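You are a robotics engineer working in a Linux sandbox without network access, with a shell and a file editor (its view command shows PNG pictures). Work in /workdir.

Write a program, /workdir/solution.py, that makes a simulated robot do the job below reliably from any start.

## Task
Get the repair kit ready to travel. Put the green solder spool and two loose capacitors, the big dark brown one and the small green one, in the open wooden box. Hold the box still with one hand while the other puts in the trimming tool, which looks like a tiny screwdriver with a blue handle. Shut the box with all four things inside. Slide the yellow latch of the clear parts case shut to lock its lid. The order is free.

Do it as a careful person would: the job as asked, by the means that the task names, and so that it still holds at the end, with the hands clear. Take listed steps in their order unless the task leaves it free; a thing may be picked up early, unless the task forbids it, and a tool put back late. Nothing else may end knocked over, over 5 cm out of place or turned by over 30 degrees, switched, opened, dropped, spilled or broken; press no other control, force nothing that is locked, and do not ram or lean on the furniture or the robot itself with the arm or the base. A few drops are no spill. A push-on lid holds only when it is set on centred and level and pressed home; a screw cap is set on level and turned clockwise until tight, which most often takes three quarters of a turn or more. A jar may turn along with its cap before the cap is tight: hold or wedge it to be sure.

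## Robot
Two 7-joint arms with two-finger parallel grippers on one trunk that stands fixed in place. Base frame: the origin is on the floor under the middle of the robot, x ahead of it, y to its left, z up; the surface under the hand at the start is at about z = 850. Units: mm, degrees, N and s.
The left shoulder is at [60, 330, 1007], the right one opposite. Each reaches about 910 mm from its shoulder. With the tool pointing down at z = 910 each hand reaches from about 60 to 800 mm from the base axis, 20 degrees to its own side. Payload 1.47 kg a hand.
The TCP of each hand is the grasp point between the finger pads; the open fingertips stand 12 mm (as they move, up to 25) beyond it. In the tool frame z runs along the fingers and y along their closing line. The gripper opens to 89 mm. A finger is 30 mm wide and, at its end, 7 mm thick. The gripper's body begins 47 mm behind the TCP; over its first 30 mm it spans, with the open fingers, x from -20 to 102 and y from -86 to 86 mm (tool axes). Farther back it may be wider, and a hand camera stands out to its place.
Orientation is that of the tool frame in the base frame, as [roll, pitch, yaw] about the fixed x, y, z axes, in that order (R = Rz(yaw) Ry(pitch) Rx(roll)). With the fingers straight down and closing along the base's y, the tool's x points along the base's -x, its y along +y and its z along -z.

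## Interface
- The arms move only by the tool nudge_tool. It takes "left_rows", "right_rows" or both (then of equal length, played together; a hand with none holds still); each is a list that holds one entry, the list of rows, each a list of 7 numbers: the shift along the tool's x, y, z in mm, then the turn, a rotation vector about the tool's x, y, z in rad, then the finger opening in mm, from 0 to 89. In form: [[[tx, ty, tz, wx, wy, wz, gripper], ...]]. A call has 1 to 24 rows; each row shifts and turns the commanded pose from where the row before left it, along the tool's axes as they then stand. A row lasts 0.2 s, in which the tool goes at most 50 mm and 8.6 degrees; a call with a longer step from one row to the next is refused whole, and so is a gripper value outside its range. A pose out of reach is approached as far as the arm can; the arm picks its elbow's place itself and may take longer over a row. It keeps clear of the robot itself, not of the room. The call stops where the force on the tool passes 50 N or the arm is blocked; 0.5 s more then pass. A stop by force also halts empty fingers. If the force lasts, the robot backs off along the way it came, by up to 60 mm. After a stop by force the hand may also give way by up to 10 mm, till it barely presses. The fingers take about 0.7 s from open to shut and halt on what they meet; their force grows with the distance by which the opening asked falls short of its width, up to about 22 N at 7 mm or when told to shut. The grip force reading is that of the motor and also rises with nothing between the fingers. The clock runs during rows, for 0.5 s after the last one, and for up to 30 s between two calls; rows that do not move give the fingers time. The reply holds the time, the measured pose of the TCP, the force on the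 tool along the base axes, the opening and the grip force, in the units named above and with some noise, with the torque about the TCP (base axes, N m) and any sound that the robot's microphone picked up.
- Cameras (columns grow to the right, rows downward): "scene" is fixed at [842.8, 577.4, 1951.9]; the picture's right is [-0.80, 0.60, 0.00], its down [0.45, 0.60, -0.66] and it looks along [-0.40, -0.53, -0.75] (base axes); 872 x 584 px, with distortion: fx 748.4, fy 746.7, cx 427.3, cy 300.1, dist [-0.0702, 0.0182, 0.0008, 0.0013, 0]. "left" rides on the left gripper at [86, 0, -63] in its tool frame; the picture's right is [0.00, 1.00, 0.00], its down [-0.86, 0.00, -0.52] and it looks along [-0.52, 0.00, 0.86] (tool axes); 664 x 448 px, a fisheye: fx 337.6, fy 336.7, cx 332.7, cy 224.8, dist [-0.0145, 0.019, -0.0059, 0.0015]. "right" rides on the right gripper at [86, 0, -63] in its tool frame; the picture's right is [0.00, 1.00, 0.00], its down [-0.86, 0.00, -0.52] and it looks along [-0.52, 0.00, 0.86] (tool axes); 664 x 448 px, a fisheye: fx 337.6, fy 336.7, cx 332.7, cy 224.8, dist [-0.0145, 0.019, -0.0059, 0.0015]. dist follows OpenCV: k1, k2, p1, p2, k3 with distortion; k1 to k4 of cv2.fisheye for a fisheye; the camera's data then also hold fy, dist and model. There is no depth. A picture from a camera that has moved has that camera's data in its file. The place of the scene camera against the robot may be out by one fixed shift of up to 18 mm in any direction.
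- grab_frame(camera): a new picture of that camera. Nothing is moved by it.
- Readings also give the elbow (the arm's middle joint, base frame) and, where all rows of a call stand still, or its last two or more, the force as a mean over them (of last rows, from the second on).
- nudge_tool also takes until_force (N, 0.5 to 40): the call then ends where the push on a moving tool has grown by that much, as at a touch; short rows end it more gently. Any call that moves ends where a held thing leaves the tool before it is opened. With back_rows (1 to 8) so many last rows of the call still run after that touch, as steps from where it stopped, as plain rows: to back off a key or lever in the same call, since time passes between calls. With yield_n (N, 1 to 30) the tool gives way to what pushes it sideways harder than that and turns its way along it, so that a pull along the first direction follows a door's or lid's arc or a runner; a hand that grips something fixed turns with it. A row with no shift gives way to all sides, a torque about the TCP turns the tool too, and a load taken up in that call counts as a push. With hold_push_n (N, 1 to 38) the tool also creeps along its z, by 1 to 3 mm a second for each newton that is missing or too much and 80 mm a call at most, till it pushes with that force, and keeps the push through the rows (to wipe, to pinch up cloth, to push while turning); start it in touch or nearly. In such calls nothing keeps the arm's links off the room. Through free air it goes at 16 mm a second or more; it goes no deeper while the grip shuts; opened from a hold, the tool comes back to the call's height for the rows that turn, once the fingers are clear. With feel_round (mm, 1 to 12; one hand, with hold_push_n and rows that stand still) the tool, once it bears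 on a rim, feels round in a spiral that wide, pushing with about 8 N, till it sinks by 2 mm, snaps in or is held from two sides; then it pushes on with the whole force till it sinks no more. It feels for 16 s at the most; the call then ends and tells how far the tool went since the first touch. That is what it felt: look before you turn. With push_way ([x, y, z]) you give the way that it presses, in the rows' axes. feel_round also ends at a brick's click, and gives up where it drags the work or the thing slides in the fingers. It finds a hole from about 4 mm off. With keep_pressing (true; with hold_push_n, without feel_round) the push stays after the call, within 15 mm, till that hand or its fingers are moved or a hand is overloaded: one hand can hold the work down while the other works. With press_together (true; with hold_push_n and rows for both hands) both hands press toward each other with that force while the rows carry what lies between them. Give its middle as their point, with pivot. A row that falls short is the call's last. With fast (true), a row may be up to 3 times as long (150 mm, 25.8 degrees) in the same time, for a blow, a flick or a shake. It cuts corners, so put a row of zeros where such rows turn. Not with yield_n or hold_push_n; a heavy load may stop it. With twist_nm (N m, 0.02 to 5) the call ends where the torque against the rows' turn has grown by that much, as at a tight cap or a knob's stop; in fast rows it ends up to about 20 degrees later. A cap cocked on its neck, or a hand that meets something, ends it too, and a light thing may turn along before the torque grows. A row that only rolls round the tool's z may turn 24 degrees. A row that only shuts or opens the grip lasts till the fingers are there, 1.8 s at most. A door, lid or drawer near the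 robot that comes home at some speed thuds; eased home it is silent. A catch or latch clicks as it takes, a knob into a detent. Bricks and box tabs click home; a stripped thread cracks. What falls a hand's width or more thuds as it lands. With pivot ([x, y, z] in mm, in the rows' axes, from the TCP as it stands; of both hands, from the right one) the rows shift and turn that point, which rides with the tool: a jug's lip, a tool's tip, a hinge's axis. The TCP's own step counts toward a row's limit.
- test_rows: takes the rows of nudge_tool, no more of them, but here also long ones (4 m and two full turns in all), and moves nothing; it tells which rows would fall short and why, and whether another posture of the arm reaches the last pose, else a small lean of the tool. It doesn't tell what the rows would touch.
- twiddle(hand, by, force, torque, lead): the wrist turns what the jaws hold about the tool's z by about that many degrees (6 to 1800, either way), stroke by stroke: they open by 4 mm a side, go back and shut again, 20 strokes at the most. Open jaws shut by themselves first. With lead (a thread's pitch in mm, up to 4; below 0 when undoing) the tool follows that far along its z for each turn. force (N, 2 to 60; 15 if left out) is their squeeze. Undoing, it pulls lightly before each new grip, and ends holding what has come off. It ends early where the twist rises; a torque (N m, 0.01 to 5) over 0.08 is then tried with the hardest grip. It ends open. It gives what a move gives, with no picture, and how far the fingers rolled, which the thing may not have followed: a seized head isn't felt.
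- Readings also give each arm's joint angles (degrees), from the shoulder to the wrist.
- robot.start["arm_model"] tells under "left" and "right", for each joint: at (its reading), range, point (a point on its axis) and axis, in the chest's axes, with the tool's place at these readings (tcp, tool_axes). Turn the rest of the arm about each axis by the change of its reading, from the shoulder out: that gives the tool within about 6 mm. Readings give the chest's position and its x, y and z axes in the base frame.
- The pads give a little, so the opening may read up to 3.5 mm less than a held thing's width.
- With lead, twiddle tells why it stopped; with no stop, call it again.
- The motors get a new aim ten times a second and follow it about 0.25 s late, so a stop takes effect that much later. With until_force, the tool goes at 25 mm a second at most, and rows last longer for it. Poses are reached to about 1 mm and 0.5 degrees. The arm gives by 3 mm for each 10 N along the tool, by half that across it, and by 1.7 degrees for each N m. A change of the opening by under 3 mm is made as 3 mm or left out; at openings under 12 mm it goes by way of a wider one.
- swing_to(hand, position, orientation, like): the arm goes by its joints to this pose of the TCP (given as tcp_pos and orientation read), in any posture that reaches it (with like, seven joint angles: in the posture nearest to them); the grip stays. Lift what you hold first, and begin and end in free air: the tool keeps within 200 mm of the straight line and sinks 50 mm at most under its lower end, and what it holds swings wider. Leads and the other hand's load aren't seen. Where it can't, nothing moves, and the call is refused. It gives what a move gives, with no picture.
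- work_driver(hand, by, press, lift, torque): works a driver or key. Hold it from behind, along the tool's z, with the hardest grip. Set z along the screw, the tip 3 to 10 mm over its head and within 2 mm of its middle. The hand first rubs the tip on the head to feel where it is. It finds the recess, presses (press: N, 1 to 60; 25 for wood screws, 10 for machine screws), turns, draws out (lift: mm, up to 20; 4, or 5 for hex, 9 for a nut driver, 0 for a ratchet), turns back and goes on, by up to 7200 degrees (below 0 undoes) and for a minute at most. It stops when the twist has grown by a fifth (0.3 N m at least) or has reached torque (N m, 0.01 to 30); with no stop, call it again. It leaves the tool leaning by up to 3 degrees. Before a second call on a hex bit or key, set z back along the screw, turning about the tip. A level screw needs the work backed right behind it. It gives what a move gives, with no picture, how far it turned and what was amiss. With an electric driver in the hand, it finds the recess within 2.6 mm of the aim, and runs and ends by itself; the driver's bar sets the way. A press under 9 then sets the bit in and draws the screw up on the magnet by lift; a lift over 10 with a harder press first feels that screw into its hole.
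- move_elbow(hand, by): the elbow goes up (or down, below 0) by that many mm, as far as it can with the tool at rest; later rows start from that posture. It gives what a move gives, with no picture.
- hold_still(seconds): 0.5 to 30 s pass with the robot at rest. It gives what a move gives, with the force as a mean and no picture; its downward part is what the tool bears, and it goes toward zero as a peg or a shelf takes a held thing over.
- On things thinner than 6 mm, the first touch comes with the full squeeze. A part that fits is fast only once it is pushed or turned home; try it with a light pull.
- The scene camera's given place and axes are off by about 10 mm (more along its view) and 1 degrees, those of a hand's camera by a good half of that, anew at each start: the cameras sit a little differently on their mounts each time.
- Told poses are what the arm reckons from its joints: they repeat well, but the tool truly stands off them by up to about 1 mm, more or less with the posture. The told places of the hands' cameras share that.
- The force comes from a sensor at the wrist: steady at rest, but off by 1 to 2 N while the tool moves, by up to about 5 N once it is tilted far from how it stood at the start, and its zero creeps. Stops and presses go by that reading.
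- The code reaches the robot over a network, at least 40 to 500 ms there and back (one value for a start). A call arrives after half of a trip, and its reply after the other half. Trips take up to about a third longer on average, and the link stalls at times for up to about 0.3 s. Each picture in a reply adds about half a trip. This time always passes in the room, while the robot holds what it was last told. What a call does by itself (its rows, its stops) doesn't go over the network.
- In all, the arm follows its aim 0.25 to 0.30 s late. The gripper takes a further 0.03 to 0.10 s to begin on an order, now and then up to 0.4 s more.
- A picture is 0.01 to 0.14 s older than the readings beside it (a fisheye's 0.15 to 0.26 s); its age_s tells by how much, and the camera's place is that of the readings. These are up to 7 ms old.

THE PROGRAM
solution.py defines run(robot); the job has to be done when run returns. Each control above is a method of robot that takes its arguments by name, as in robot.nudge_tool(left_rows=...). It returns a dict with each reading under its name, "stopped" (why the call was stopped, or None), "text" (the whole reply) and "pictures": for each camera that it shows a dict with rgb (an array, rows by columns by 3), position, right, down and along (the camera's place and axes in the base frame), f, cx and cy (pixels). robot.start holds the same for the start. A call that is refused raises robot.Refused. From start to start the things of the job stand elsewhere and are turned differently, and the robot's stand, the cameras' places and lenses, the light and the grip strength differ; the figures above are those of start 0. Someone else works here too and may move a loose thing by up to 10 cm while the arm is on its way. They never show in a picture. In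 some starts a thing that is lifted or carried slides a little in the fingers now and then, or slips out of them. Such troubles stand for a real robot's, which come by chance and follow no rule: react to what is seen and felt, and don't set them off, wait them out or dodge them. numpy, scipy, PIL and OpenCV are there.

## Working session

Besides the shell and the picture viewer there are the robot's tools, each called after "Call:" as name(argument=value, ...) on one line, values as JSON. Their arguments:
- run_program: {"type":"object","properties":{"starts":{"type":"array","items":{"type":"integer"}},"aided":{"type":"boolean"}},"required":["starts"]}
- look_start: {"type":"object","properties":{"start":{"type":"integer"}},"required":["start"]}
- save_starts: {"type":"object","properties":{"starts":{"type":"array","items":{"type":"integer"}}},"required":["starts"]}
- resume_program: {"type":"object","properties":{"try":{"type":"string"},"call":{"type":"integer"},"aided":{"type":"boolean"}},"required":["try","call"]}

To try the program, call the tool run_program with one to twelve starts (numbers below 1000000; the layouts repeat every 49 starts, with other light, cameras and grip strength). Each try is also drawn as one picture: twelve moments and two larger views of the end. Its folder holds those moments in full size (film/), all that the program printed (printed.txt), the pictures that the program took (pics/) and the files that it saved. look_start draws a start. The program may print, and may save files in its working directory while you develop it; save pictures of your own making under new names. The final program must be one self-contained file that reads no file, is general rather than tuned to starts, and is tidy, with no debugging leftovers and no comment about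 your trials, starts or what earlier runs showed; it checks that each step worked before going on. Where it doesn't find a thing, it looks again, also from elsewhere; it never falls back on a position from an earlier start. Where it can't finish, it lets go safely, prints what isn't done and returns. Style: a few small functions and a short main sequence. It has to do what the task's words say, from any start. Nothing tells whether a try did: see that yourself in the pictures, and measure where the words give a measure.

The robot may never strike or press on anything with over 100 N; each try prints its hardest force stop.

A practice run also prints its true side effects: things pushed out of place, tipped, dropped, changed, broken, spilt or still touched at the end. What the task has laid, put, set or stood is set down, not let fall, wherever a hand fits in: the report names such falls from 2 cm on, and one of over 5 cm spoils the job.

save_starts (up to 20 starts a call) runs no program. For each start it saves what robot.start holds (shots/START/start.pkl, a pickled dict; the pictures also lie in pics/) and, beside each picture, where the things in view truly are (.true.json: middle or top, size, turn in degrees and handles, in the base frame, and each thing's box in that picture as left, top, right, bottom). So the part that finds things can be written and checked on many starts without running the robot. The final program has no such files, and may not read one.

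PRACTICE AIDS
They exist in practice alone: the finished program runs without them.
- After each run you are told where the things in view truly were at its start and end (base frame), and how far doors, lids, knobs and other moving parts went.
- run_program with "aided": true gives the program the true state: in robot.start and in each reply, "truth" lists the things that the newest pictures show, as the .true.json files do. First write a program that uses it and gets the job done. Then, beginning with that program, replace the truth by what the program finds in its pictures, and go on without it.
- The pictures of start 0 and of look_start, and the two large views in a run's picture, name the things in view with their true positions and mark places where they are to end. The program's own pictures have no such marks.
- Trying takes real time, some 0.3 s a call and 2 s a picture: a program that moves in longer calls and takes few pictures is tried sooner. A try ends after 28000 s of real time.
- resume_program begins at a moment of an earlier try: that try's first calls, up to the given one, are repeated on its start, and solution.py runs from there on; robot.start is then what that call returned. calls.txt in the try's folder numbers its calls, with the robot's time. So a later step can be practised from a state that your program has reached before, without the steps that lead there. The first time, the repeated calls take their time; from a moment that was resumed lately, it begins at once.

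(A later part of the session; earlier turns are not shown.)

```bash
cd /workdir; ls; ls dev runs; wc -l dev/p1.py dev/p1b.py dev/p2.py dev/p3.py dev/p4.py; cat dev/p1.py
```

```text
dev
pics
runs
shots
solution.py
start0
dev:
base.py
boxfit.py
brief.sh
cam.py
col.py
core.py
ed.py
fing.py
fing2.py
fitlib.py
fix0.pkl
fy.pkl
gt.pkl
gt.py
head.py
inhand.py
kin.py
lg.py
mk.sh
mont.py
p1.py
p1b.py
p2.py
p3.py
p4.py
pics.py
replay.py
show.sh
t_all.py
t_cal.py
t_crop.py
t_feat.py
t_ik.py
t_miss.py
t_per.py
t_pin.py
t_plan.py
t_shots.py
t_x.py
tab.py
tail.py
tr.py
views.py
x1.py
x_lid.py

runs:
003_start1
004_start0
006_start0
007_start0
008_start0
009_start16
009_start5
009_start6
009_start7
010_start18
010_start19
010_start2
010_start27
010_start4
010_start8
011_start0
012_start0
012_start2
012_start3
012_start4
013_start2
013_start5
013_start6
013_start7
013_start8
013_start9
014_start5
015_start5
016_start10
016_start12
016_start13
016_start14
016_start15
016_start16
016_start17
016_start18
  229 dev/p1.py
  185 dev/p1b.py
  218 dev/p2.py
  281 dev/p3.py
  257 dev/p4.py
 1170 total
"""Pack the repair kit: four things into the wooden box, its lid shut, the parts case latched.

Units are mm, degrees and N. Poses are 4 x 4 matrices. A "block" is a pose whose axes are scaled to
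the half sizes of a cuboid; everything that can collide is a stack of blocks.
"""
import collections
import copy
import itertools

import cv2
import numpy as np
from scipy.optimize import least_squares
from scipy.spatial import ConvexHull
from scipy.spatial.transform import Rotation

TABLE = 850.0
FLOOR, RIM = 10.0, 46.0
LID_OPEN = 105.0
HIGH = TABLE + 270
NOTHING = np.zeros((0, 4, 4))


class Trouble(Exception):
    """A step did not work."""


# ---------------------------------------------------------------- geometry

def shift(x=0.0, y=0.0, z=0.0):
    offset = np.stack(np.broadcast_arrays(x, y, z), -1)
    out = np.tile(np.eye(4), offset.shape[:-1] + (1, 1))
    out[..., :3, 3] = offset
    return out


def turn(x=0.0, y=0.0, z=0.0):
    vector = np.stack(np.broadcast_arrays(x, y, z), -1)
    out = np.tile(np.eye(4), vector.shape[:-1] + (1, 1))
    out[..., :3, :3] = Rotation.from_rotvec(vector, degrees=True).as_matrix()
    return out


def pose_of(position, axes):
    out = shift(*position)
    out[:3, :3] = Rotation.from_matrix(axes).as_matrix()
    return out


def block(*spans):
    return shift(*np.mean(spans, 1)) @ np.diag([*np.ptp(spans, axis=1) / 2, 1])


def apply(pose, points):
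    return points @ pose[:3, :3].T + pose[:3, 3]


def unit(vectors):
    return vectors / (np.linalg.norm(vectors, axis=-1, keepdims=True) + 1e-12)


def wrap(angle, period=360):
    return (angle + period / 2) % period - period / 2


def heading_of(pose):
    return np.degrees(np.arctan2(pose[..., 1, 0], pose[..., 0, 0]))


def distance(a, b):
    return np.linalg.norm((a - b)[..., :3, 3], axis=-1)


def between(start, end, step):
    """Poses on the straight line from start (left out) to end, which is turned alike."""
    return np.linspace(start, end, int(np.ceil(distance(start, end) / step)) + 1)[1:]


def grid(*values):
    return np.stack(np.meshgrid(*values, indexing="ij"), -1).reshape(-1, len(values)).astype(float)


def ring(x, y, radius, count=16):
    angle = np.arange(count) * 2 * np.pi / count
    return np.c_[x + radius * np.cos(angle), y + radius * np.sin(angle)]


def prism(xs, section):
    return np.array([(x, y, z) for x in xs for y, z in section], float)


def corners(blocks):
    return [apply(b, grid(*[(-1, 1)] * 3)) for b in blocks]


def gaps(movers, fixed, far):
    """For each stack of moving blocks, its distance from the fixed blocks, up to far; below 0 if they overlap."""
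    size, fixed_size = abs(movers[..., :3, :3]).sum(-1), abs(fixed[:, :3, :3]).sum(-1)
    low, high = (movers[..., :3, 3] - size).min((0, 1)), (movers[..., :3, 3] + size).max((0, 1))
    near = (abs(fixed[:, :3, 3] - (low + high) / 2) - fixed_size - (high - low) / 2 < far).all(1)
    fixed, fixed_size = fixed[near], fixed_size[near]
    apart = abs(movers[:, :, None, :3, 3] - fixed[:, :3, 3]) - size[:, :, None] - fixed_size
    stack, part, other = np.nonzero((apart < far).all(-1))
    a, b = movers[stack, part, :3], fixed[other, :3]
    u, v = unit(a[..., :3].swapaxes(1, 2)), unit(b[..., :3].swapaxes(1, 2))
    axes = unit(np.concatenate([u, v, np.cross(u[:, :, None], v[:, None]).reshape(-1, 9, 3) + 1e-6], 1))
    span = abs(axes @ np.concatenate([a[..., :3], b[..., :3]], 2)).sum(2)
    out = np.full(len(movers), float(far))
    np.minimum.at(out, stack, (abs(axes @ (a - b)[..., 3:])[..., 0] - span).max(1))
    return out


def fingertip(opening):
    """How far the fingertips stand beyond the TCP."""
    return 55 * np.sqrt(1 - ((opening - 18) / 110) ** 2) - 30.5


def lid_pose(angle):
    return shift(-48, 0, RIM) @ turn(y=-np.asarray(angle))


# ---------------------------------------------------------------- seeing

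class View:
    """A hand camera's picture, with colours scaled so that the table is white."""

    def __init__(self, picture, correction=np.eye(4)):
        axes = np.array([picture[name] for name in ("right", "down", "along")]).T
        self.pose = pose_of(picture["position"], axes) @ correction
        self.lens = picture
        rgb = cv2.GaussianBlur(picture["rgb"].astype(np.float32) + 2, (0, 0), 0.7)
        light = rgb.sum(2)
        pale = (light >= np.percentile(light, 70)) & (rgb.min(2) > 0.65 * rgb.max(2))
        self.rgb = rgb / np.median(rgb[pale], 0) if pale.any() else rgb / 255
        self.grey = self.rgb.mean(2)
        self.tint = self.rgb / (self.rgb.sum(2, keepdims=True) + 0.1)
        self.hidden = self.field(lambda pixels: np.hypot(*(pixels - (picture["cx"], picture["cy"])).T)) > 360
        self.hidden[[0, -1]] = self.hidden[:, [0, -1]] = True

    def field(self, function):
        """A smooth function of the pixels, as a picture."""
        height, width = self.grey.shape
        rows = np.arange(1.5, height, 4)
        values = function(grid(rows, np.arange(1.5, width, 4))[:, ::-1])
        return cv2.resize(values.reshape(len(rows), -1), (width, height))

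    def bend(self, angle):
        return 1 + angle ** 2 * np.polyval(self.lens["dist"][3::-1], angle ** 2)

    def rays(self, pixels):
        lens = self.lens
        flat = (np.asarray(pixels) - (lens["cx"], lens["cy"])) / (lens["f"], lens["fy"])
        angle = radius = np.linalg.norm(flat, axis=-1, keepdims=True)
        for _ in range(5):
            angle = radius / self.bend(angle)
        return np.concatenate([np.sin(angle) * unit(flat), np.cos(angle)], -1)

    def pixels(self, points):
        lens, local = self.lens, unit(apply(np.linalg.inv(self.pose), points))
        angle = np.arccos(local[..., 2:])
        return unit(local[..., :2]) * angle * self.bend(angle) * (lens["f"], lens["fy"]) + (lens["cx"], lens["cy"])

    def ground(self, pixels, height):
        """Where the pixels' rays come down to this height above the table."""
        way, eye = self.rays(pixels) @ self.pose[:3, :3].T, self.pose[:3, 3]
        return eye + way * (TABLE + height - eye[2]) / np.minimum(way[..., 2:], -0.05)


def outline_distance(solids, camera, rays):
    """Signed distance, in about pixels, of camera rays from the outline of some convex solids."""
    distances = []
    for solid in solids:
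        seen = unit(apply(np.linalg.inv(camera), solid))
        middle = unit(seen.mean(0))
        across = unit(np.cross(middle, (0.3, 0.9, 0.1)))
        flat = np.c_[seen @ across, seen @ np.cross(middle, across)] / (seen @ middle)[:, None]
        rim = seen[ConvexHull(flat, qhull_options="QJ").vertices]
        distances.append((rays @ unit(np.cross(np.roll(rim, -1, 0), rim)).T).max(1))
    return 337 * np.min(distances, 0)


def robust_fit(residuals, guess, scales):
    for scale in scales:
        guess = least_squares(residuals, guess, loss="cauchy", f_scale=scale, max_nfev=12).x
    return guess


def finger_solids(opening):
    def plate(ys, half, front, back, bevel):
        return np.array([(side * x, y, z) for side in (-1, 1) for y in ys for x, z in
                         ((half - bevel, front), (half, front - bevel), (half, back + bevel), (half - bevel, back))])
    pin = (11.2, -45.7)
    root = (20.7 - opening / 2, -77.2 - fingertip(opening))
    parts = [plate((0.3, 2.2), 14.6, -1, -38.1, 1.7), plate((2.2, 7.2), 15.7, 0, -40.6, 2),
             grid((-8.1, 8.1), (5, 13.9), (-45, -11.6)),
             prism((-13.3, 13.3), np.r_[ring(*pin, 6), ring(*root, 6)]),
             prism((-9, 9), np.r_[ring(*pin, 5), ring(27.1, -60, 3.9)])]
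    return [(part + (0, opening / 2, fingertip(opening) - 0.35)) * (1, side, 1) for part in parts for side in (1, -1)]


def finger_edges(views):
    """Rays along the edges of what stays dark in all these pictures: the open fingers."""
    grey = cv2.resize(np.max([view.grey for view in views], 0), None, fx=3, fy=3, interpolation=cv2.INTER_CUBIC)
    window = np.ones((19, 19), np.uint8)
    high, low = cv2.dilate(grey, window), cv2.erode(grey, window)
    dark = (grey < np.where(high - low > 0.25, (high + low) / 2, 0.35)).astype(np.uint8)
    dark = cv2.morphologyEx(dark, cv2.MORPH_OPEN, np.ones((7, 7), np.uint8))
    edge = (dark > cv2.erode(dark, np.ones((3, 3), np.uint8))) & (high - low > 0.3) & (low < 0.3)
    pixels = (np.argwhere(edge)[:, ::-1] + 0.5) / 3 - 0.5
    height, width = views[0].grey.shape
    wanted = (pixels[:, 1] > 0.45 * height) & (pixels[:, 1] < height - 4) & (abs(pixels[:, 0] / width - 0.5) < 0.41)
    return views[0].rays(pixels[wanted][::9])


def calibrate(views, tool, opening):
    """The correction of a hand camera's place that makes the fingers appear where they are, or None."""
    rays, solids = finger_edges(views), finger_solids(opening)
    nominal = np.linalg.inv(tool) @ views[-1].pose

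    def misfit(x):
        return outline_distance(solids, nominal @ shift(*x[:3]) @ turn(*x[3:6]), rays)

    def residuals(x):
        return np.r_[misfit(x) - x[6], x / (23, 23, 23, 2, 2, 2, 1)]

    tries = np.c_[grid(*[np.arange(-16, 17, 4)] * 3), np.zeros((729, 4))]
    x = max(tries, key=lambda x: np.exp(-misfit(x) ** 2 / 50).sum())
    x = robust_fit(residuals, x, (4, 1.5, 0.5))
    calibrate.n = (abs(misfit(x)) < 1).sum(), len(rays), x, rays, misfit(x) #D
    return shift(*x[:3]) @ turn(*x[3:6]) if (abs(misfit(x)) < 1).sum() > 150 else None
```

```bash
cd /workdir; cat dev/p2.py
```

```text
# ---------------------------------------------------------------- arms

def downward(heading, lean_x=0.0, lean_y=0.0):
    """Fingers down, the camera looking toward heading; then leaned so that the wrist goes toward +x, +y."""
    return turn(x=-np.asarray(lean_y), y=lean_x) @ turn(z=heading) @ turn(y=180)


def hand_blocks(opening):
    gap, tip = opening / 2, fingertip(opening)
    finger = [((-15.7, 15.7), (gap, gap + 7.2), (tip - 41, tip)),
              ((-8.5, 8.5), (gap + 5, gap + 14), (tip - 45, tip - 11)),
              ((-14, 14), (gap + 4, gap + 25), (tip - 56, tip - 38)),
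              ((-15, 15), (0, gap + 45), (tip - 90, tip - 52))]
    rest = [((-26, 26), (-55, 55), (-78, -45)), ((-40, 40), (-55, 55), (-165, -78)),
            ((-58, -31), (-16, 16), (-122, -80)), ((37, 80), (-12, 12), (-132, -83)),
            ((68, 114), (-22, 22), (-107, -56)), ((-44, 44), (-44, 44), (-300, -165))]
    return np.array([turn(z=a) @ block(*spans) for spans in finger for a in (0, 180)] + [block(*s) for s in rest])


def bar(start, end, radius):
    """Blocks that reach from the start points to the end points."""
    along = unit(end - start)
    across = unit(np.cross(along, (0.01, 0.02, 1)))
    out = shift(*((start + end) / 2).T)
    out[..., :3, :3] = np.stack([(end - start) / 2, radius * across, radius * np.cross(along, across)], -1)
    return out


class Arm:
    """One arm: its kinematics, its moves and its camera."""

    def __init__(self, bench, name):
        self.bench, self.name = bench, name
        model, chest = bench.readings["arm_model"][name], np.array(bench.readings["chest position"])
        self.zero = np.array(model["at"])
        self.low, self.high = np.array(model["range"]).T
        self.points, self.axes = model["point"] + chest, unit(np.array(model["axis"]))
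        self.home = pose_of(model["tcp"] + chest, np.array(model["tool_axes"]).T)
        self.side = np.sign(self.points[0, 1])
        self.aim, self.opening = self.tool, 89.0
        self.correction = np.eye(4)
        self.load, self.source = NOTHING, None

    def read(self, what):
        return np.array(self.bench.readings[f"{self.name}_{what}"], float)

    @property
    def tool(self):
        return pose_of(self.read("tcp_pos"), Rotation.from_euler("xyz", self.read("orientation"), True).as_matrix())

    @property
    def other(self):
        return next(arm for arm in self.bench.arms if arm is not self)

    def forward(self, joints):
        """For rows of joint angles: the tool's poses, and the points and axes of the joints."""
        moved, points, axes = np.tile(np.eye(4), (len(joints), 1, 1)), [], []
        for point, axis, angle in zip(self.points, self.axes, (joints - self.zero).T):
            points.append(moved[:, :3, :3] @ point + moved[:, :3, 3])
            axes.append(moved[:, :3, :3] @ axis)
            moved = moved @ shift(*point) @ turn(*np.outer(axis, angle)) @ shift(*-point)
        return moved @ self.home, np.stack(points, 1), np.stack(axes, 1)

    def solve(self, goals, spare=6):
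        """Elbow-up joint angles for these tool poses, and whether each is reached with degrees to spare."""
        wrist = (goals @ (0, 0, -247, 1))[:, :3] - self.points[0]
        bearing = np.degrees(np.arctan2(wrist[:, 1], wrist[:, 0]))
        joints = np.tile([0.0, 0, 0, 105, 0, 75, 0], (len(goals), 1))
        joints[:, 0], joints[:, 6] = -self.side * bearing, self.side * (heading_of(goals) - bearing)
        for _ in range(12):
            tools, points, axes = self.forward(joints)
            error = np.c_[(goals - tools)[:, :3, 3] / 300,
                          Rotation.from_matrix(goals[:, :3, :3] @ tools[:, :3, :3].swapaxes(1, 2)).as_rotvec()]
            slope = np.concatenate([np.cross(axes, tools[:, None, :3, 3] - points) / 300, axes], 2)
            slope[:, 2] = 0
            step = (slope @ np.linalg.solve(slope.swapaxes(1, 2) @ slope + 1e-3 * np.eye(6), error[..., None]))[..., 0]
            joints = joints + np.degrees(step / np.maximum(1, abs(step).max(1, keepdims=True) / 0.5))
        joints = wrap(joints)
        inside = ((joints > self.low + spare) & (joints < self.high - spare)).all(1) & (joints[:, 3] > 28 + 2 * spare)
        return joints, inside & (abs(error).max(1) < 0.003)

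    def blocks(self, joints=None, opening=None):
        """The hand and the links as blocks, for rows of joint angles; by default as they stand."""
        tools, points, _ = self.forward(self.read("joint angles")[None] if joints is None else joints)
        ends = [points[:, 0], points[:, 3], points[:, 5], (tools @ (0, 0, -247, 1))[:, :3]]
        links = [bar(a - 45 * unit(b - a), b + 45 * unit(b - a), 52) for a, b in zip(ends, ends[1:])]
        hand = tools[:, None] @ hand_blocks(self.opening if opening is None else opening)
        return np.concatenate([hand, np.stack(links, 1)], 1)

    def room(self, ways, opening, obstacles, load=NOTHING, far=8, spare=6):
        """For each row of tool poses, the least gap between hand and obstacles; -99 if it is out of reach."""
        out, parts = np.full(len(ways), float(far)), np.r_[hand_blocks(opening), load]
        for poses in ways.swapaxes(0, 1):
            if (live := out > 0).any():
                out[live] = np.minimum(out[live], gaps(poses[live, None] @ parts, obstacles, far))
        if (live := out > 0).any():
            joints, reached = self.solve(ways[live].reshape(-1, 4, 4), spare)
            smooth = np.ptp(joints[:, 6].reshape(live.sum(), -1), axis=1) < 180
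            out[live] = np.where(reached.reshape(live.sum(), -1).all(1) & smooth, out[live], -99)
        return out

    def call(self, control, **arguments):
        """Use a control of the robot; gives the reason if it was stopped."""
        self.bench.readings = reply = getattr(self.bench.robot, control)(**arguments)
        return reply["stopped"]

    def settle(self, stopped):
        slack = np.linalg.inv(self.aim) @ self.tool
        if stopped or np.linalg.norm(slack[:3, 3]) > 3 or np.trace(slack) < 3.9993:
            self.aim = self.tool
        return stopped

    def follow(self, way, opening=None, step=40, **options):
        """Go through these poses in straight lines; gives the reason if the move was stopped."""
        rows, way = [], np.reshape(way, (-1, 4, 4))
        for goal, width in zip(way, np.broadcast_to(self.opening if opening is None else opening, len(way))):
            change = np.linalg.inv(self.aim) @ goal
            spin = Rotation.from_matrix(change[:3, :3]).as_rotvec()
            count = int(max(np.linalg.norm(change[:3, 3]) / step, np.degrees(np.linalg.norm(spin)) / 8)) + 1
            for i in range(count):
                travel = Rotation.from_rotvec(-spin * i / count).apply(change[:3, 3] / count)
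                rows.append([*travel.tolist(), *(spin / count).tolist(), float(width)])
            self.aim, self.opening = goal, float(width)
        for first in range(0, len(rows), 24):
            if stopped := self.call("nudge_tool", **{self.name + "_rows": [rows[first:first + 24]]}, **options):
                break
        return self.settle(stopped)

    def move(self, way, opening=None, step=40):
        """Follow a way that ought to be free."""
        goal, stopped = np.reshape(way, (-1, 4, 4))[-1], self.follow(way, opening, step)
        if not stopped and 3 < distance(self.tool, goal) < 25:
            stopped = self.follow(goal, step=step)
        if stopped or distance(self.tool, goal) > 6:
            raise Trouble(f"the {self.name} hand did not get there ({stopped})")

    def touch(self, goal):
        """Go gently toward the goal and stop at a touch; gives how far it falls short."""
        self.follow(goal, step=5, until_force=4)
        return distance(self.tool, goal)

    def grip(self, opening):
        self.opening = float(opening)
        self.settle(self.call("nudge_tool", **{self.name + "_rows": [[[0, 0, 0, 0, 0, 0, self.opening]]]}))
        return float(self.read("width"))

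    def swing(self, goal):
        """Go by the joints, high above the table, into the elbow-up posture; does nothing where that can't be."""
        angles = Rotation.from_matrix(goal[:3, :3]).as_euler("xyz", degrees=True)
        try:
            stopped = self.call("swing_to", hand=self.name, position=goal[:3, 3].tolist(),
                                orientation=angles.tolist(), like=self.solve(goal[None])[0][0].tolist())
        except self.bench.robot.Refused:
            return
        self.aim = goal
        if self.settle(stopped):
            raise Trouble(f"the {self.name} arm was stopped")

    def route(self, goal, opening):
        """A free way to the goal that crosses the table as low and as straight as it can."""
        ends = self.solve(np.array([self.aim, goal]))[0]
        count = int(max(distance(self.aim, goal) / 24, np.ptp(ends, axis=0).max() / 6)) + 2
        line, share = self.forward(np.linspace(*ends, count))[0], np.linspace(0, 1, count)
        line[:, :3, 3] = np.linspace(self.aim[:3, 3], goal[:3, 3], count)
        line[[0, -1]] = self.aim, goal
        obstacles, width = self.bench.obstacles(), max(opening, float(self.read("width")))
        shapes = grid(range(900, 1150, 40), (0, 70, -70, 140), (0, 0.2, 0.45))
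        shapes = shapes[shapes[:, 0] > min(line[:, 2, 3].min() - 40, 1139)]
        for least, (level, bulge, ramp) in itertools.product((18, 6), shapes[np.argsort(abs(shapes) @ (1, 0.5, 60))]):
            rise = np.clip((0.5 - abs(share - 0.5)) / ramp, 0, 1) if ramp else 1
            bent = shift(bulge * np.sin(np.pi * share), 0, rise * np.maximum(0, level - line[:, 2, 3])) @ line
            way = np.r_[between(self.aim, bent[0], 28), bent[1:], between(bent[-1], goal, 28)]
            room = self.room(way[:, None], width, obstacles, self.load, far=20, spare=0)
            ends_near = np.minimum(distance(way, self.aim), distance(way, goal))
            if (room > np.minimum(least, 1 + ends_near / 4)).all() and self.apart(way):
                return way
        raise Trouble(f"no free way for the {self.name} hand")

    def apart(self, way):
        """Whether this arm keeps clear of the other one on that way."""
        return gaps(self.blocks(self.solve(way)[0]), self.other.blocks()[0], 10).min() > 5

    def travel(self, goal, opening=None):
        """Go to the goal: an empty hand swings over high up, a loaded one stays low."""
        opening = self.opening if opening is None else opening
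        tops = np.array([shift(z=max(0, HIGH - pose[2, 3])) @ pose for pose in (self.aim, goal)])
        if not len(self.load) and self.solve(tops)[1].all() and self.apart(tops):
            if distance(self.aim, tops[0]) > 10:
                self.move(self.route(tops[0], self.opening))
            self.swing(tops[1])
        if distance(self.aim, goal) > 3 or opening != self.opening:
            self.move(self.route(goal, opening), opening)
        sunk = self.forward(self.solve(goal[None])[0])[1][0, 3, 2] - self.read("elbow")[2]
        if sunk > 25:
            self.settle(self.call("move_elbow", hand=self.name, by=float(sunk)))

    def park(self):
        goal = shift(200, self.side * 600, HIGH) @ downward(self.side * 180)
        if distance(self.aim, goal) > 10:
            self.travel(goal)

    def view(self, picture, tool, opening):
        view = View(picture, self.correction)
        own = finger_solids(opening) + corners(np.r_[[block((-24, 24), (-53, 53), (-120, -47))], self.load])
        view.hidden |= covered(view, [apply(tool, solid) for solid in own], 3)
        return view

    def picture(self):
        self.call("hold_still", seconds=0.5)
        self.aim = self.tool
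        return self.bench.robot.grab_frame(camera=self.name)["pictures"][self.name], self.tool, float(self.read("width"))

    def look(self):
        view = self.view(*self.picture())
        view.hidden |= covered(view, corners(self.other.blocks()[0]), 3)
        return view
```

```bash
cd /workdir; cat dev/p3.py
```

```text
# ---------------------------------------------------------------- the bench

Thing = collections.namedtuple("Thing", "width height symmetry slot blocks")
THINGS = {
    "tool": Thing(13, 9, 360, (11, -36, 0, 84), np.array([block((-23, 23), (-6.5, 6.5), (0, 9)),
                                                       block((23, 59), (-2, 2), (2.5, 6.5))])),
    "spool": Thing(44, 22, 15, (-12, 22, 0, 0), turn(z=np.arange(4) * 45) @ block((-22, 22), (-9.1, 9.1), (0, 22))),
    "big capacitor": Thing(18, 18, 180, (-14, -35, 0, 0), np.array([block((-16, 16), (-9, 9), (0, 18)),
                                                                 block((-23, 23), (-4, 4), (12, 13))])),
    "small capacitor": Thing(12, 12, 180, (21, -38, 11, 0), np.array([block((-10, 10), (-6, 6), (0, 12)),
                                                                block((-16, 16), (-3, 3), (6, 7))]))}
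CELL = 8
CELLS = grid(np.arange(120, 760, CELL), np.arange(-560, 640, CELL), (TABLE + 8,)).reshape(80, -1, 3)
LOOKOUTS = ((340, 220, 20), (430, 230, 5), (360, 20, 20))
MORE_LOOKOUTS = ((270, 100, 25), (480, 90, 20), (330, 340, 20), (480, 330, 25), (340, -120, 20))


class Bench:
    """The robot and what is known of the things on the table."""

    def __init__(self, robot):
        self.robot, self.readings = robot, robot.start
        self.arms = [Arm(self, "left"), Arm(self, "right")]
        self.box, self.lid, self.latch, self.edge = None, LID_OPEN, None, 0
        self.loose, self.packed, self.views, self.troubled = {}, {}, [], True
        self.rng = np.random.default_rng(0)
        self.clutter = np.zeros(CELLS.shape[:2], bool)

    def obstacles(self, without=None, with_box=True):
        """All that a hand must not hit, as blocks. The table lies a little low, for fingertips to come close."""
        parts = [[block((self.edge, 1500), (-1500, 1500), (TABLE - 50, TABLE - 5)),
                  block((-70, 30), (-50, 50), (TABLE - 200, 2000))],
                 [shift(*arm.points[0]) @ block((-65, 65), (-65, 65), (-300, 70)) for arm in self.arms]]
        parts += [pose @ THINGS[name].blocks for name, pose in self.loose.items() if name != without]
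        if with_box and self.box is not None:
            parts.append(self.box @ box_blocks(self.lid))
            parts += [self.box @ pose @ THINGS[name].blocks for name, pose in self.packed.items()]
        if self.latch is not None:
            parts.append([self.latch @ block((-10, 190), (-150, 150), (0, 60))])
        for row, cells in zip(self.clutter, CELLS):
            for first, last in cells[np.flatnonzero(np.diff(np.r_[0, row, 0])).reshape(-1, 2) - (0, 1)]:
                top = TABLE + (110 if last[1] > 480 else 30)
                parts.append([block(first[0] + (-4, 4), (first[1] - 4, last[1] + 4), (TABLE, top))])
        return np.concatenate(parts)

    def note(self, view):
        """Take in where the things and the clutter lie; gives the things seen, as name -> (pose, doubt)."""
        view.hidden |= view.field(lambda pixels: view.ground(pixels, 0)[:, 0]) < self.edge + 4
        view.hidden |= covered(view, corners(self.box @ box_blocks(self.lid)), 4)
        mask = standing_out(view)
        seen = {name: found for name, found in find_things(view, mask).items() if name not in self.packed}
        for _, _, patch in seen.values():
            mask &= cv2.dilate(patch.astype(np.uint8), np.ones((5, 5))) == 0
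        mask = cv2.morphologyEx((mask & ~view.hidden).astype(np.uint8), cv2.MORPH_CLOSE, np.ones((7, 7)))
        mask = cv2.morphologyEx(mask, cv2.MORPH_OPEN, np.ones((7, 7)))
        taken = sample(np.where(view.hidden, np.nan, mask), view.pixels(CELLS))
        clear_sight = np.isfinite(taken) & (unit(view.pose[:3, 3] - CELLS)[..., 2] > 0.6)
        self.clutter[clear_sight] = taken[clear_sight] > 0.5
        for name, (pose, _, _) in seen.items():
            self.unclutter(name, pose)
        return {name: (toward_tip(self.views, pose) if name == "tool" else pose,
                       doubt + np.linalg.norm((view.pose - pose)[:2, 3]) / 4000)
                for name, (pose, doubt, _) in seen.items()}

    def unclutter(self, name, pose):
        reach = abs(THINGS[name].blocks[0, :3, :3]).sum(1)[0] + 10, THINGS[name].width / 2 + 10
        self.clutter &= ~(abs(apply(np.linalg.inv(pose), CELLS)[..., :2]) < reach).all(2)

    def take_in(self):
        """Find the box, the latch and the loose things anew in the pictures."""
        views = self.views
        self.edge, self.box, self.loose = table_edge(views), find_box(views, self.lid), {}
        latches = [(distance(view.pose, pose), pose) for view in views if (pose := find_latch(view)) is not None]
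        self.latch = min(latches, key=lambda pair: pair[0], default=(0, self.latch))[1]
        if self.box is None:
            return
        self.clutter &= ~(abs(apply(np.linalg.inv(self.box), CELLS)[..., :2]) < (60, 85)).all(2)
        best = {}
        for view in views:
            for name, found in self.note(copy.deepcopy(view)).items():
                best[name] = min(best.get(name, found), found, key=lambda pair: pair[1])
        self.loose = {name: pose for name, (pose, _) in best.items()}
        for name, pose in self.loose.items():
            self.unclutter(name, pose)

    def follow_box(self, view):
        """Correct the box's pose from a close picture."""
        view.hidden |= covered(view, corners([self.box @ block((-39, 39), (-64, 64), (RIM - 1, RIM))]), 0)
        pose = find_box([view], self.lid, self.box)
        if pose is None or distance(pose, self.box) > 10 or abs(wrap(heading_of(pose) - heading_of(self.box))) > 6:
            raise Trouble("the box is not where it was")
        print('  box moved by', (np.linalg.inv(self.box) @ pose)[:2, 3].round(1), round(wrap(heading_of(pose) - heading_of(self.box)), 1), find_box.n) #D
        self.box = pose

    def missing(self):
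        return [name for name in THINGS if name not in self.loose and name not in self.packed] + [
            name for name in ("box", "latch") if getattr(self, name) is None]


def lookout(arm, x, y, lean):
    arm.other.park()
    arm.travel(shift(x, arm.side * y, TABLE + 280) @ downward(arm.side * 20, lean), 89)


def look_around(arm):
    """Pictures of the table from a few places, which also serve to calibrate the camera on the fingers."""
    shots = []
    for place in LOOKOUTS + MORE_LOOKOUTS:
        lookout(arm, *place)
        shots.append(arm.picture())
        if len(shots) >= len(LOOKOUTS):
            correction = calibrate([View(shot[0]) for shot in shots], *shots[-1][1:])
            if correction is not None:
                arm.correction = correction
                return [arm.view(*shot) for shot in shots]
    raise Trouble(f"the {arm.name} camera does not see its fingers")


def survey(bench):
    """Look the table over with both hands, and from further places while something is missing."""
    bench.views = [view for arm in bench.arms for view in look_around(arm)]
    bench.take_in()
    for arm, place in itertools.product(bench.arms[::-1], MORE_LOOKOUTS):
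        if bench.missing():
            lookout(arm, *place)
            bench.views.append(arm.look())
            bench.take_in()
    print('  survey', bench.edge, find_box.n, {k[:3]: (*p[:2, 3].round().tolist(), round(heading_of(p))) for k, p in {**bench.loose, 'box': bench.box, 'latch': bench.latch}.items() if p is not None}, bench.missing()) #D


# ---------------------------------------------------------------- planning

def ranked(costs, room, least, worth=2.0):
    """Indices of the candidates with at least that much room, the cheap and roomy ones first."""
    for batch in np.array_split(np.argsort(costs), len(costs) // 250 + 1):
        if len(batch):
            gap = room(batch)
            order = np.argsort(costs[batch] - worth * gap)
            yield from batch[order][gap[order] > least]


def over_grasp(grasp):
    return grasp @ shift(z=-55)


def over_place(place):
    return shift(z=85) @ place


def grasp_room(bench, arm, name, grasps):
    ways = np.stack([grasps, grasps @ shift(z=-25), over_grasp(grasps), shift(z=50) @ over_grasp(grasps)], 1)
    return arm.room(ways, THINGS[name].width + 14, bench.obstacles(without=name))


def grasps_of(bench, arm, name, lean):
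    """Ways to pick a thing up with at most that lean, as (pose of the thing, pose of the hand)."""
    thing, opening = THINGS[name], THINGS[name].width + 14
    spin, pitch, roll = grid(np.arange(0, 360, min(thing.symmetry, 180)), np.arange(-30, 31, 10),
                             (0,) if name == "spool" else (-16, -8, 0, 8, 16)).T
    turned = downward(0, pitch, roll)
    sag = abs(turned[:, 2, :2]) @ (15, opening / 2 + 6)
    depth = (thing.height / 2 - 1.5 - sag) / abs(turned[:, 2, 2])
    toward_corner = np.clip(pitch / 2, -11, 11) * (thing.height < 20)
    depth += abs(turned[:, 2, 0] * toward_corner / turned[:, 2, 2])
    frames = bench.loose[name] @ turn(z=spin)
    along = -8 * (name == "tool")
    grasps = frames @ shift(along * np.cos(np.radians(spin)), 0, thing.height / 2) @ turned @ shift(toward_corner, 0, depth - fingertip(thing.width))
    if thing.symmetry == 360:
        frames[:] = bench.loose[name]
    costs = np.hypot(pitch, 1.5 * roll)
    usable = np.flatnonzero((costs <= lean) & (depth > thing.width / 2 * abs(turned[:, 2, 1])))
    frames, grasps, costs = frames[usable], grasps[usable], costs[usable]
    costs = costs + abs(arm.solve(grasps)[0][:, 6]) / 30

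    def room(batch):
        eyes = (over_grasp(grasps[batch]) @ (86, 0, -63, 1))[:, :3]
        sight = bar(eyes, (frames[batch] @ (0, 0, thing.height, 1))[:, :3], 14)
        in_view = gaps(sight[:, None], bench.box @ box_blocks(bench.lid), 1) > 0
        return np.where(in_view, grasp_room(bench, arm, name, grasps[batch]), -1)

    return ((frames[i], grasps[i]) for i in ranked(costs, room, 2.5))


def places_of(bench, arm, name, held, lean):
    """Poses of the hand, in the box's frame, that put a thing held like this into the box."""
    thing, count, rng = THINGS[name], 4000, bench.rng
    mirror = rng.choice((-1, 1), count)
    if "tool" in bench.packed:
        mirror[:] = -np.sign(bench.packed["tool"][1, 3])
    noise = rng.normal(size=(6, count)) * rng.random(count) ** 1.3
    x, y = thing.slot[0] + 12 * noise[0], mirror * (thing.slot[1] + 30 * noise[1])
    heading = mirror * (thing.slot[3] + 40 * noise[2]) + (thing.symmetry < 360) * rng.choice((0, 180), count)
    tilt = noise[3:5] * lean * rng.choice((0.5, 1.5), count)
    rise = np.clip(thing.slot[2] + noise[5] * 15, 0, min(16, RIM - FLOOR - thing.height - 3))
    poses = shift(x, y, 0) @ turn(*tilt) @ turn(z=heading)
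    parts = poses[:, None] @ thing.blocks
    poses[:, 2, 3] = FLOOR + rise - (parts[..., 2, 3] - abs(parts[..., 2, :3]).sum(-1)).min(1)
    places = poses @ np.linalg.inv(held)
    slant = np.hypot(*tilt)
    costs = slant * 0.6 + rise + 0.7 * np.hypot(12 * noise[0], 30 * noise[1])
    usable = (slant <= lean) & (poses[:, 2, 3] < FLOOR + 16) & (abs(x) < 34) & (abs(y) < 58)
    places, costs, obstacles = places[usable], costs[usable], bench.obstacles(without=name)

    def room(batch):
        ways = bench.box @ shift(z=np.array([0, 18, 36, 85])) @ places[batch, None]
        return arm.room(ways, thing.width + 6, obstacles, held @ thing.blocks, far=5)

    return (places[i] for i in ranked(costs, room, 1.5, worth=4))


def over_pinch(pinch):
    return shift(z=60) @ pinch


def pinches_of(bench, arm):
    """Poses of the hand, in the box's frame, that hold the box by a wall, with the arm's blocks there."""
    walls = [(shift(43.75, 0, RIM) @ turn(z=side * 90), (30, 42, 52)) for side in (-1, 1)]
    walls += [(shift(0, side * 68.75, RIM), (5, 16, 27)) for side in (-1, 1)]
    pinches = np.array([wall @ shift(along, 0, -16) @ downward(heading, lean)
                        @ shift(np.sign(lean) * (15 if heading == 0 else -15), 0, -fingertip(7))
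                        for wall, spots in walls
                        for along, heading, lean in grid(spots, (0, 180), (0, 15, 28, 40, 50, 60, 70))])
    ways = bench.box @ shift(z=np.array([0, 25, 60, 110])) @ pinches[:, None]
    pinches = pinches[arm.room(ways, 20, bench.obstacles()) > 2.5]
    return pinches, arm.blocks(arm.solve(bench.box @ pinches)[0], 20) if len(pinches) else None


def pinch_beside(bench, arm, name, held, place, pinches, blocks):
    """The pinch that leaves the most room to the arm that puts a thing in, or None."""
    if not len(pinches):
        return None
    way = bench.box @ shift(z=np.array([0, 40, 85])) @ place
    room = gaps(blocks, arm.blocks(arm.solve(way)[0], THINGS[name].width + 6).reshape(-1, 4, 4), 45)
    room[gaps(blocks[:, :4], (way[:, None] @ held @ THINGS[name].blocks).reshape(-1, 4, 4), 8) < 5] = 0
    best = np.argmax(room - 10 * (1 + pinches[:, 2, 2]) + 2 * bench.rng.random(len(room)))
    return pinches[best] if room[best] > 30 else None


Plan = collections.namedtuple("Plan", "arm held place pinch")


def plan_packing(bench, name, leans=(11, 22, 34)):
    """Choose the hand, the grasp, the place in the box and, for the trimming tool, the other hand's hold."""
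    def stretch(arm):
        return max(np.linalg.norm(pose[:2, 3] - arm.points[0, :2]) for pose in (bench.box, bench.loose[name]))

    for lean, arm in itertools.product(leans, sorted(bench.arms, key=stretch)):
        holds, tried = pinches_of(bench, arm.other) if name == "tool" else None, []
        for frame, grasp in grasps_of(bench, arm, name, lean):
            held = np.linalg.inv(grasp) @ frame
            if len(tried) > 9 or any(np.allclose(held, other) for other in tried):
                continue
            tried.append(held)
            for place in itertools.islice(places_of(bench, arm, name, held, lean), 16):
                pinch = holds and pinch_beside(bench, arm, name, held, place, *holds)
                if holds is None or pinch is not None:
                    bench.loose[name] = frame
                    return Plan(arm, held, place, pinch)
    return None


def plan_relay(bench, name):
    """A grasp and a free spot on the table from where the thing can then be packed."""
    start, thing = bench.loose[name], THINGS[name]
    spots = bench.rng.uniform((bench.edge + 70, -250, 0), (480, 250, 360), (600, 3))
    spots = shift(spots[:, 0], spots[:, 1], TABLE) @ turn(z=spots[:, 2])
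    around = gaps(spots[:, None] @ thing.blocks, bench.obstacles(without=name)[1:], 80)
    costs = np.linalg.norm(spots[:, :2, 3] - (360, 0), axis=1) / 4 - around
    options = ((arm, frame, np.linalg.inv(grasp) @ frame) for lean in (11, 34) for arm in bench.arms[::-1]
               for frame, grasp in itertools.islice(grasps_of(bench, arm, name, lean), 1))
    for arm, frame, held in list(options):
        usable = (around > 30) & (grasp_room(bench, arm, name, spots @ np.linalg.inv(held)) > 3)
        for spot in spots[usable][np.argsort(costs[usable])[:3]]:
            bench.loose[name] = spot
            packable = plan_packing(bench, name, (22,))
            bench.loose[name] = frame if packable else start
            if packable:
                return Plan(arm, held, spot @ np.linalg.inv(held), None)
    raise Trouble(f"no way to get the {name} into the box")
```

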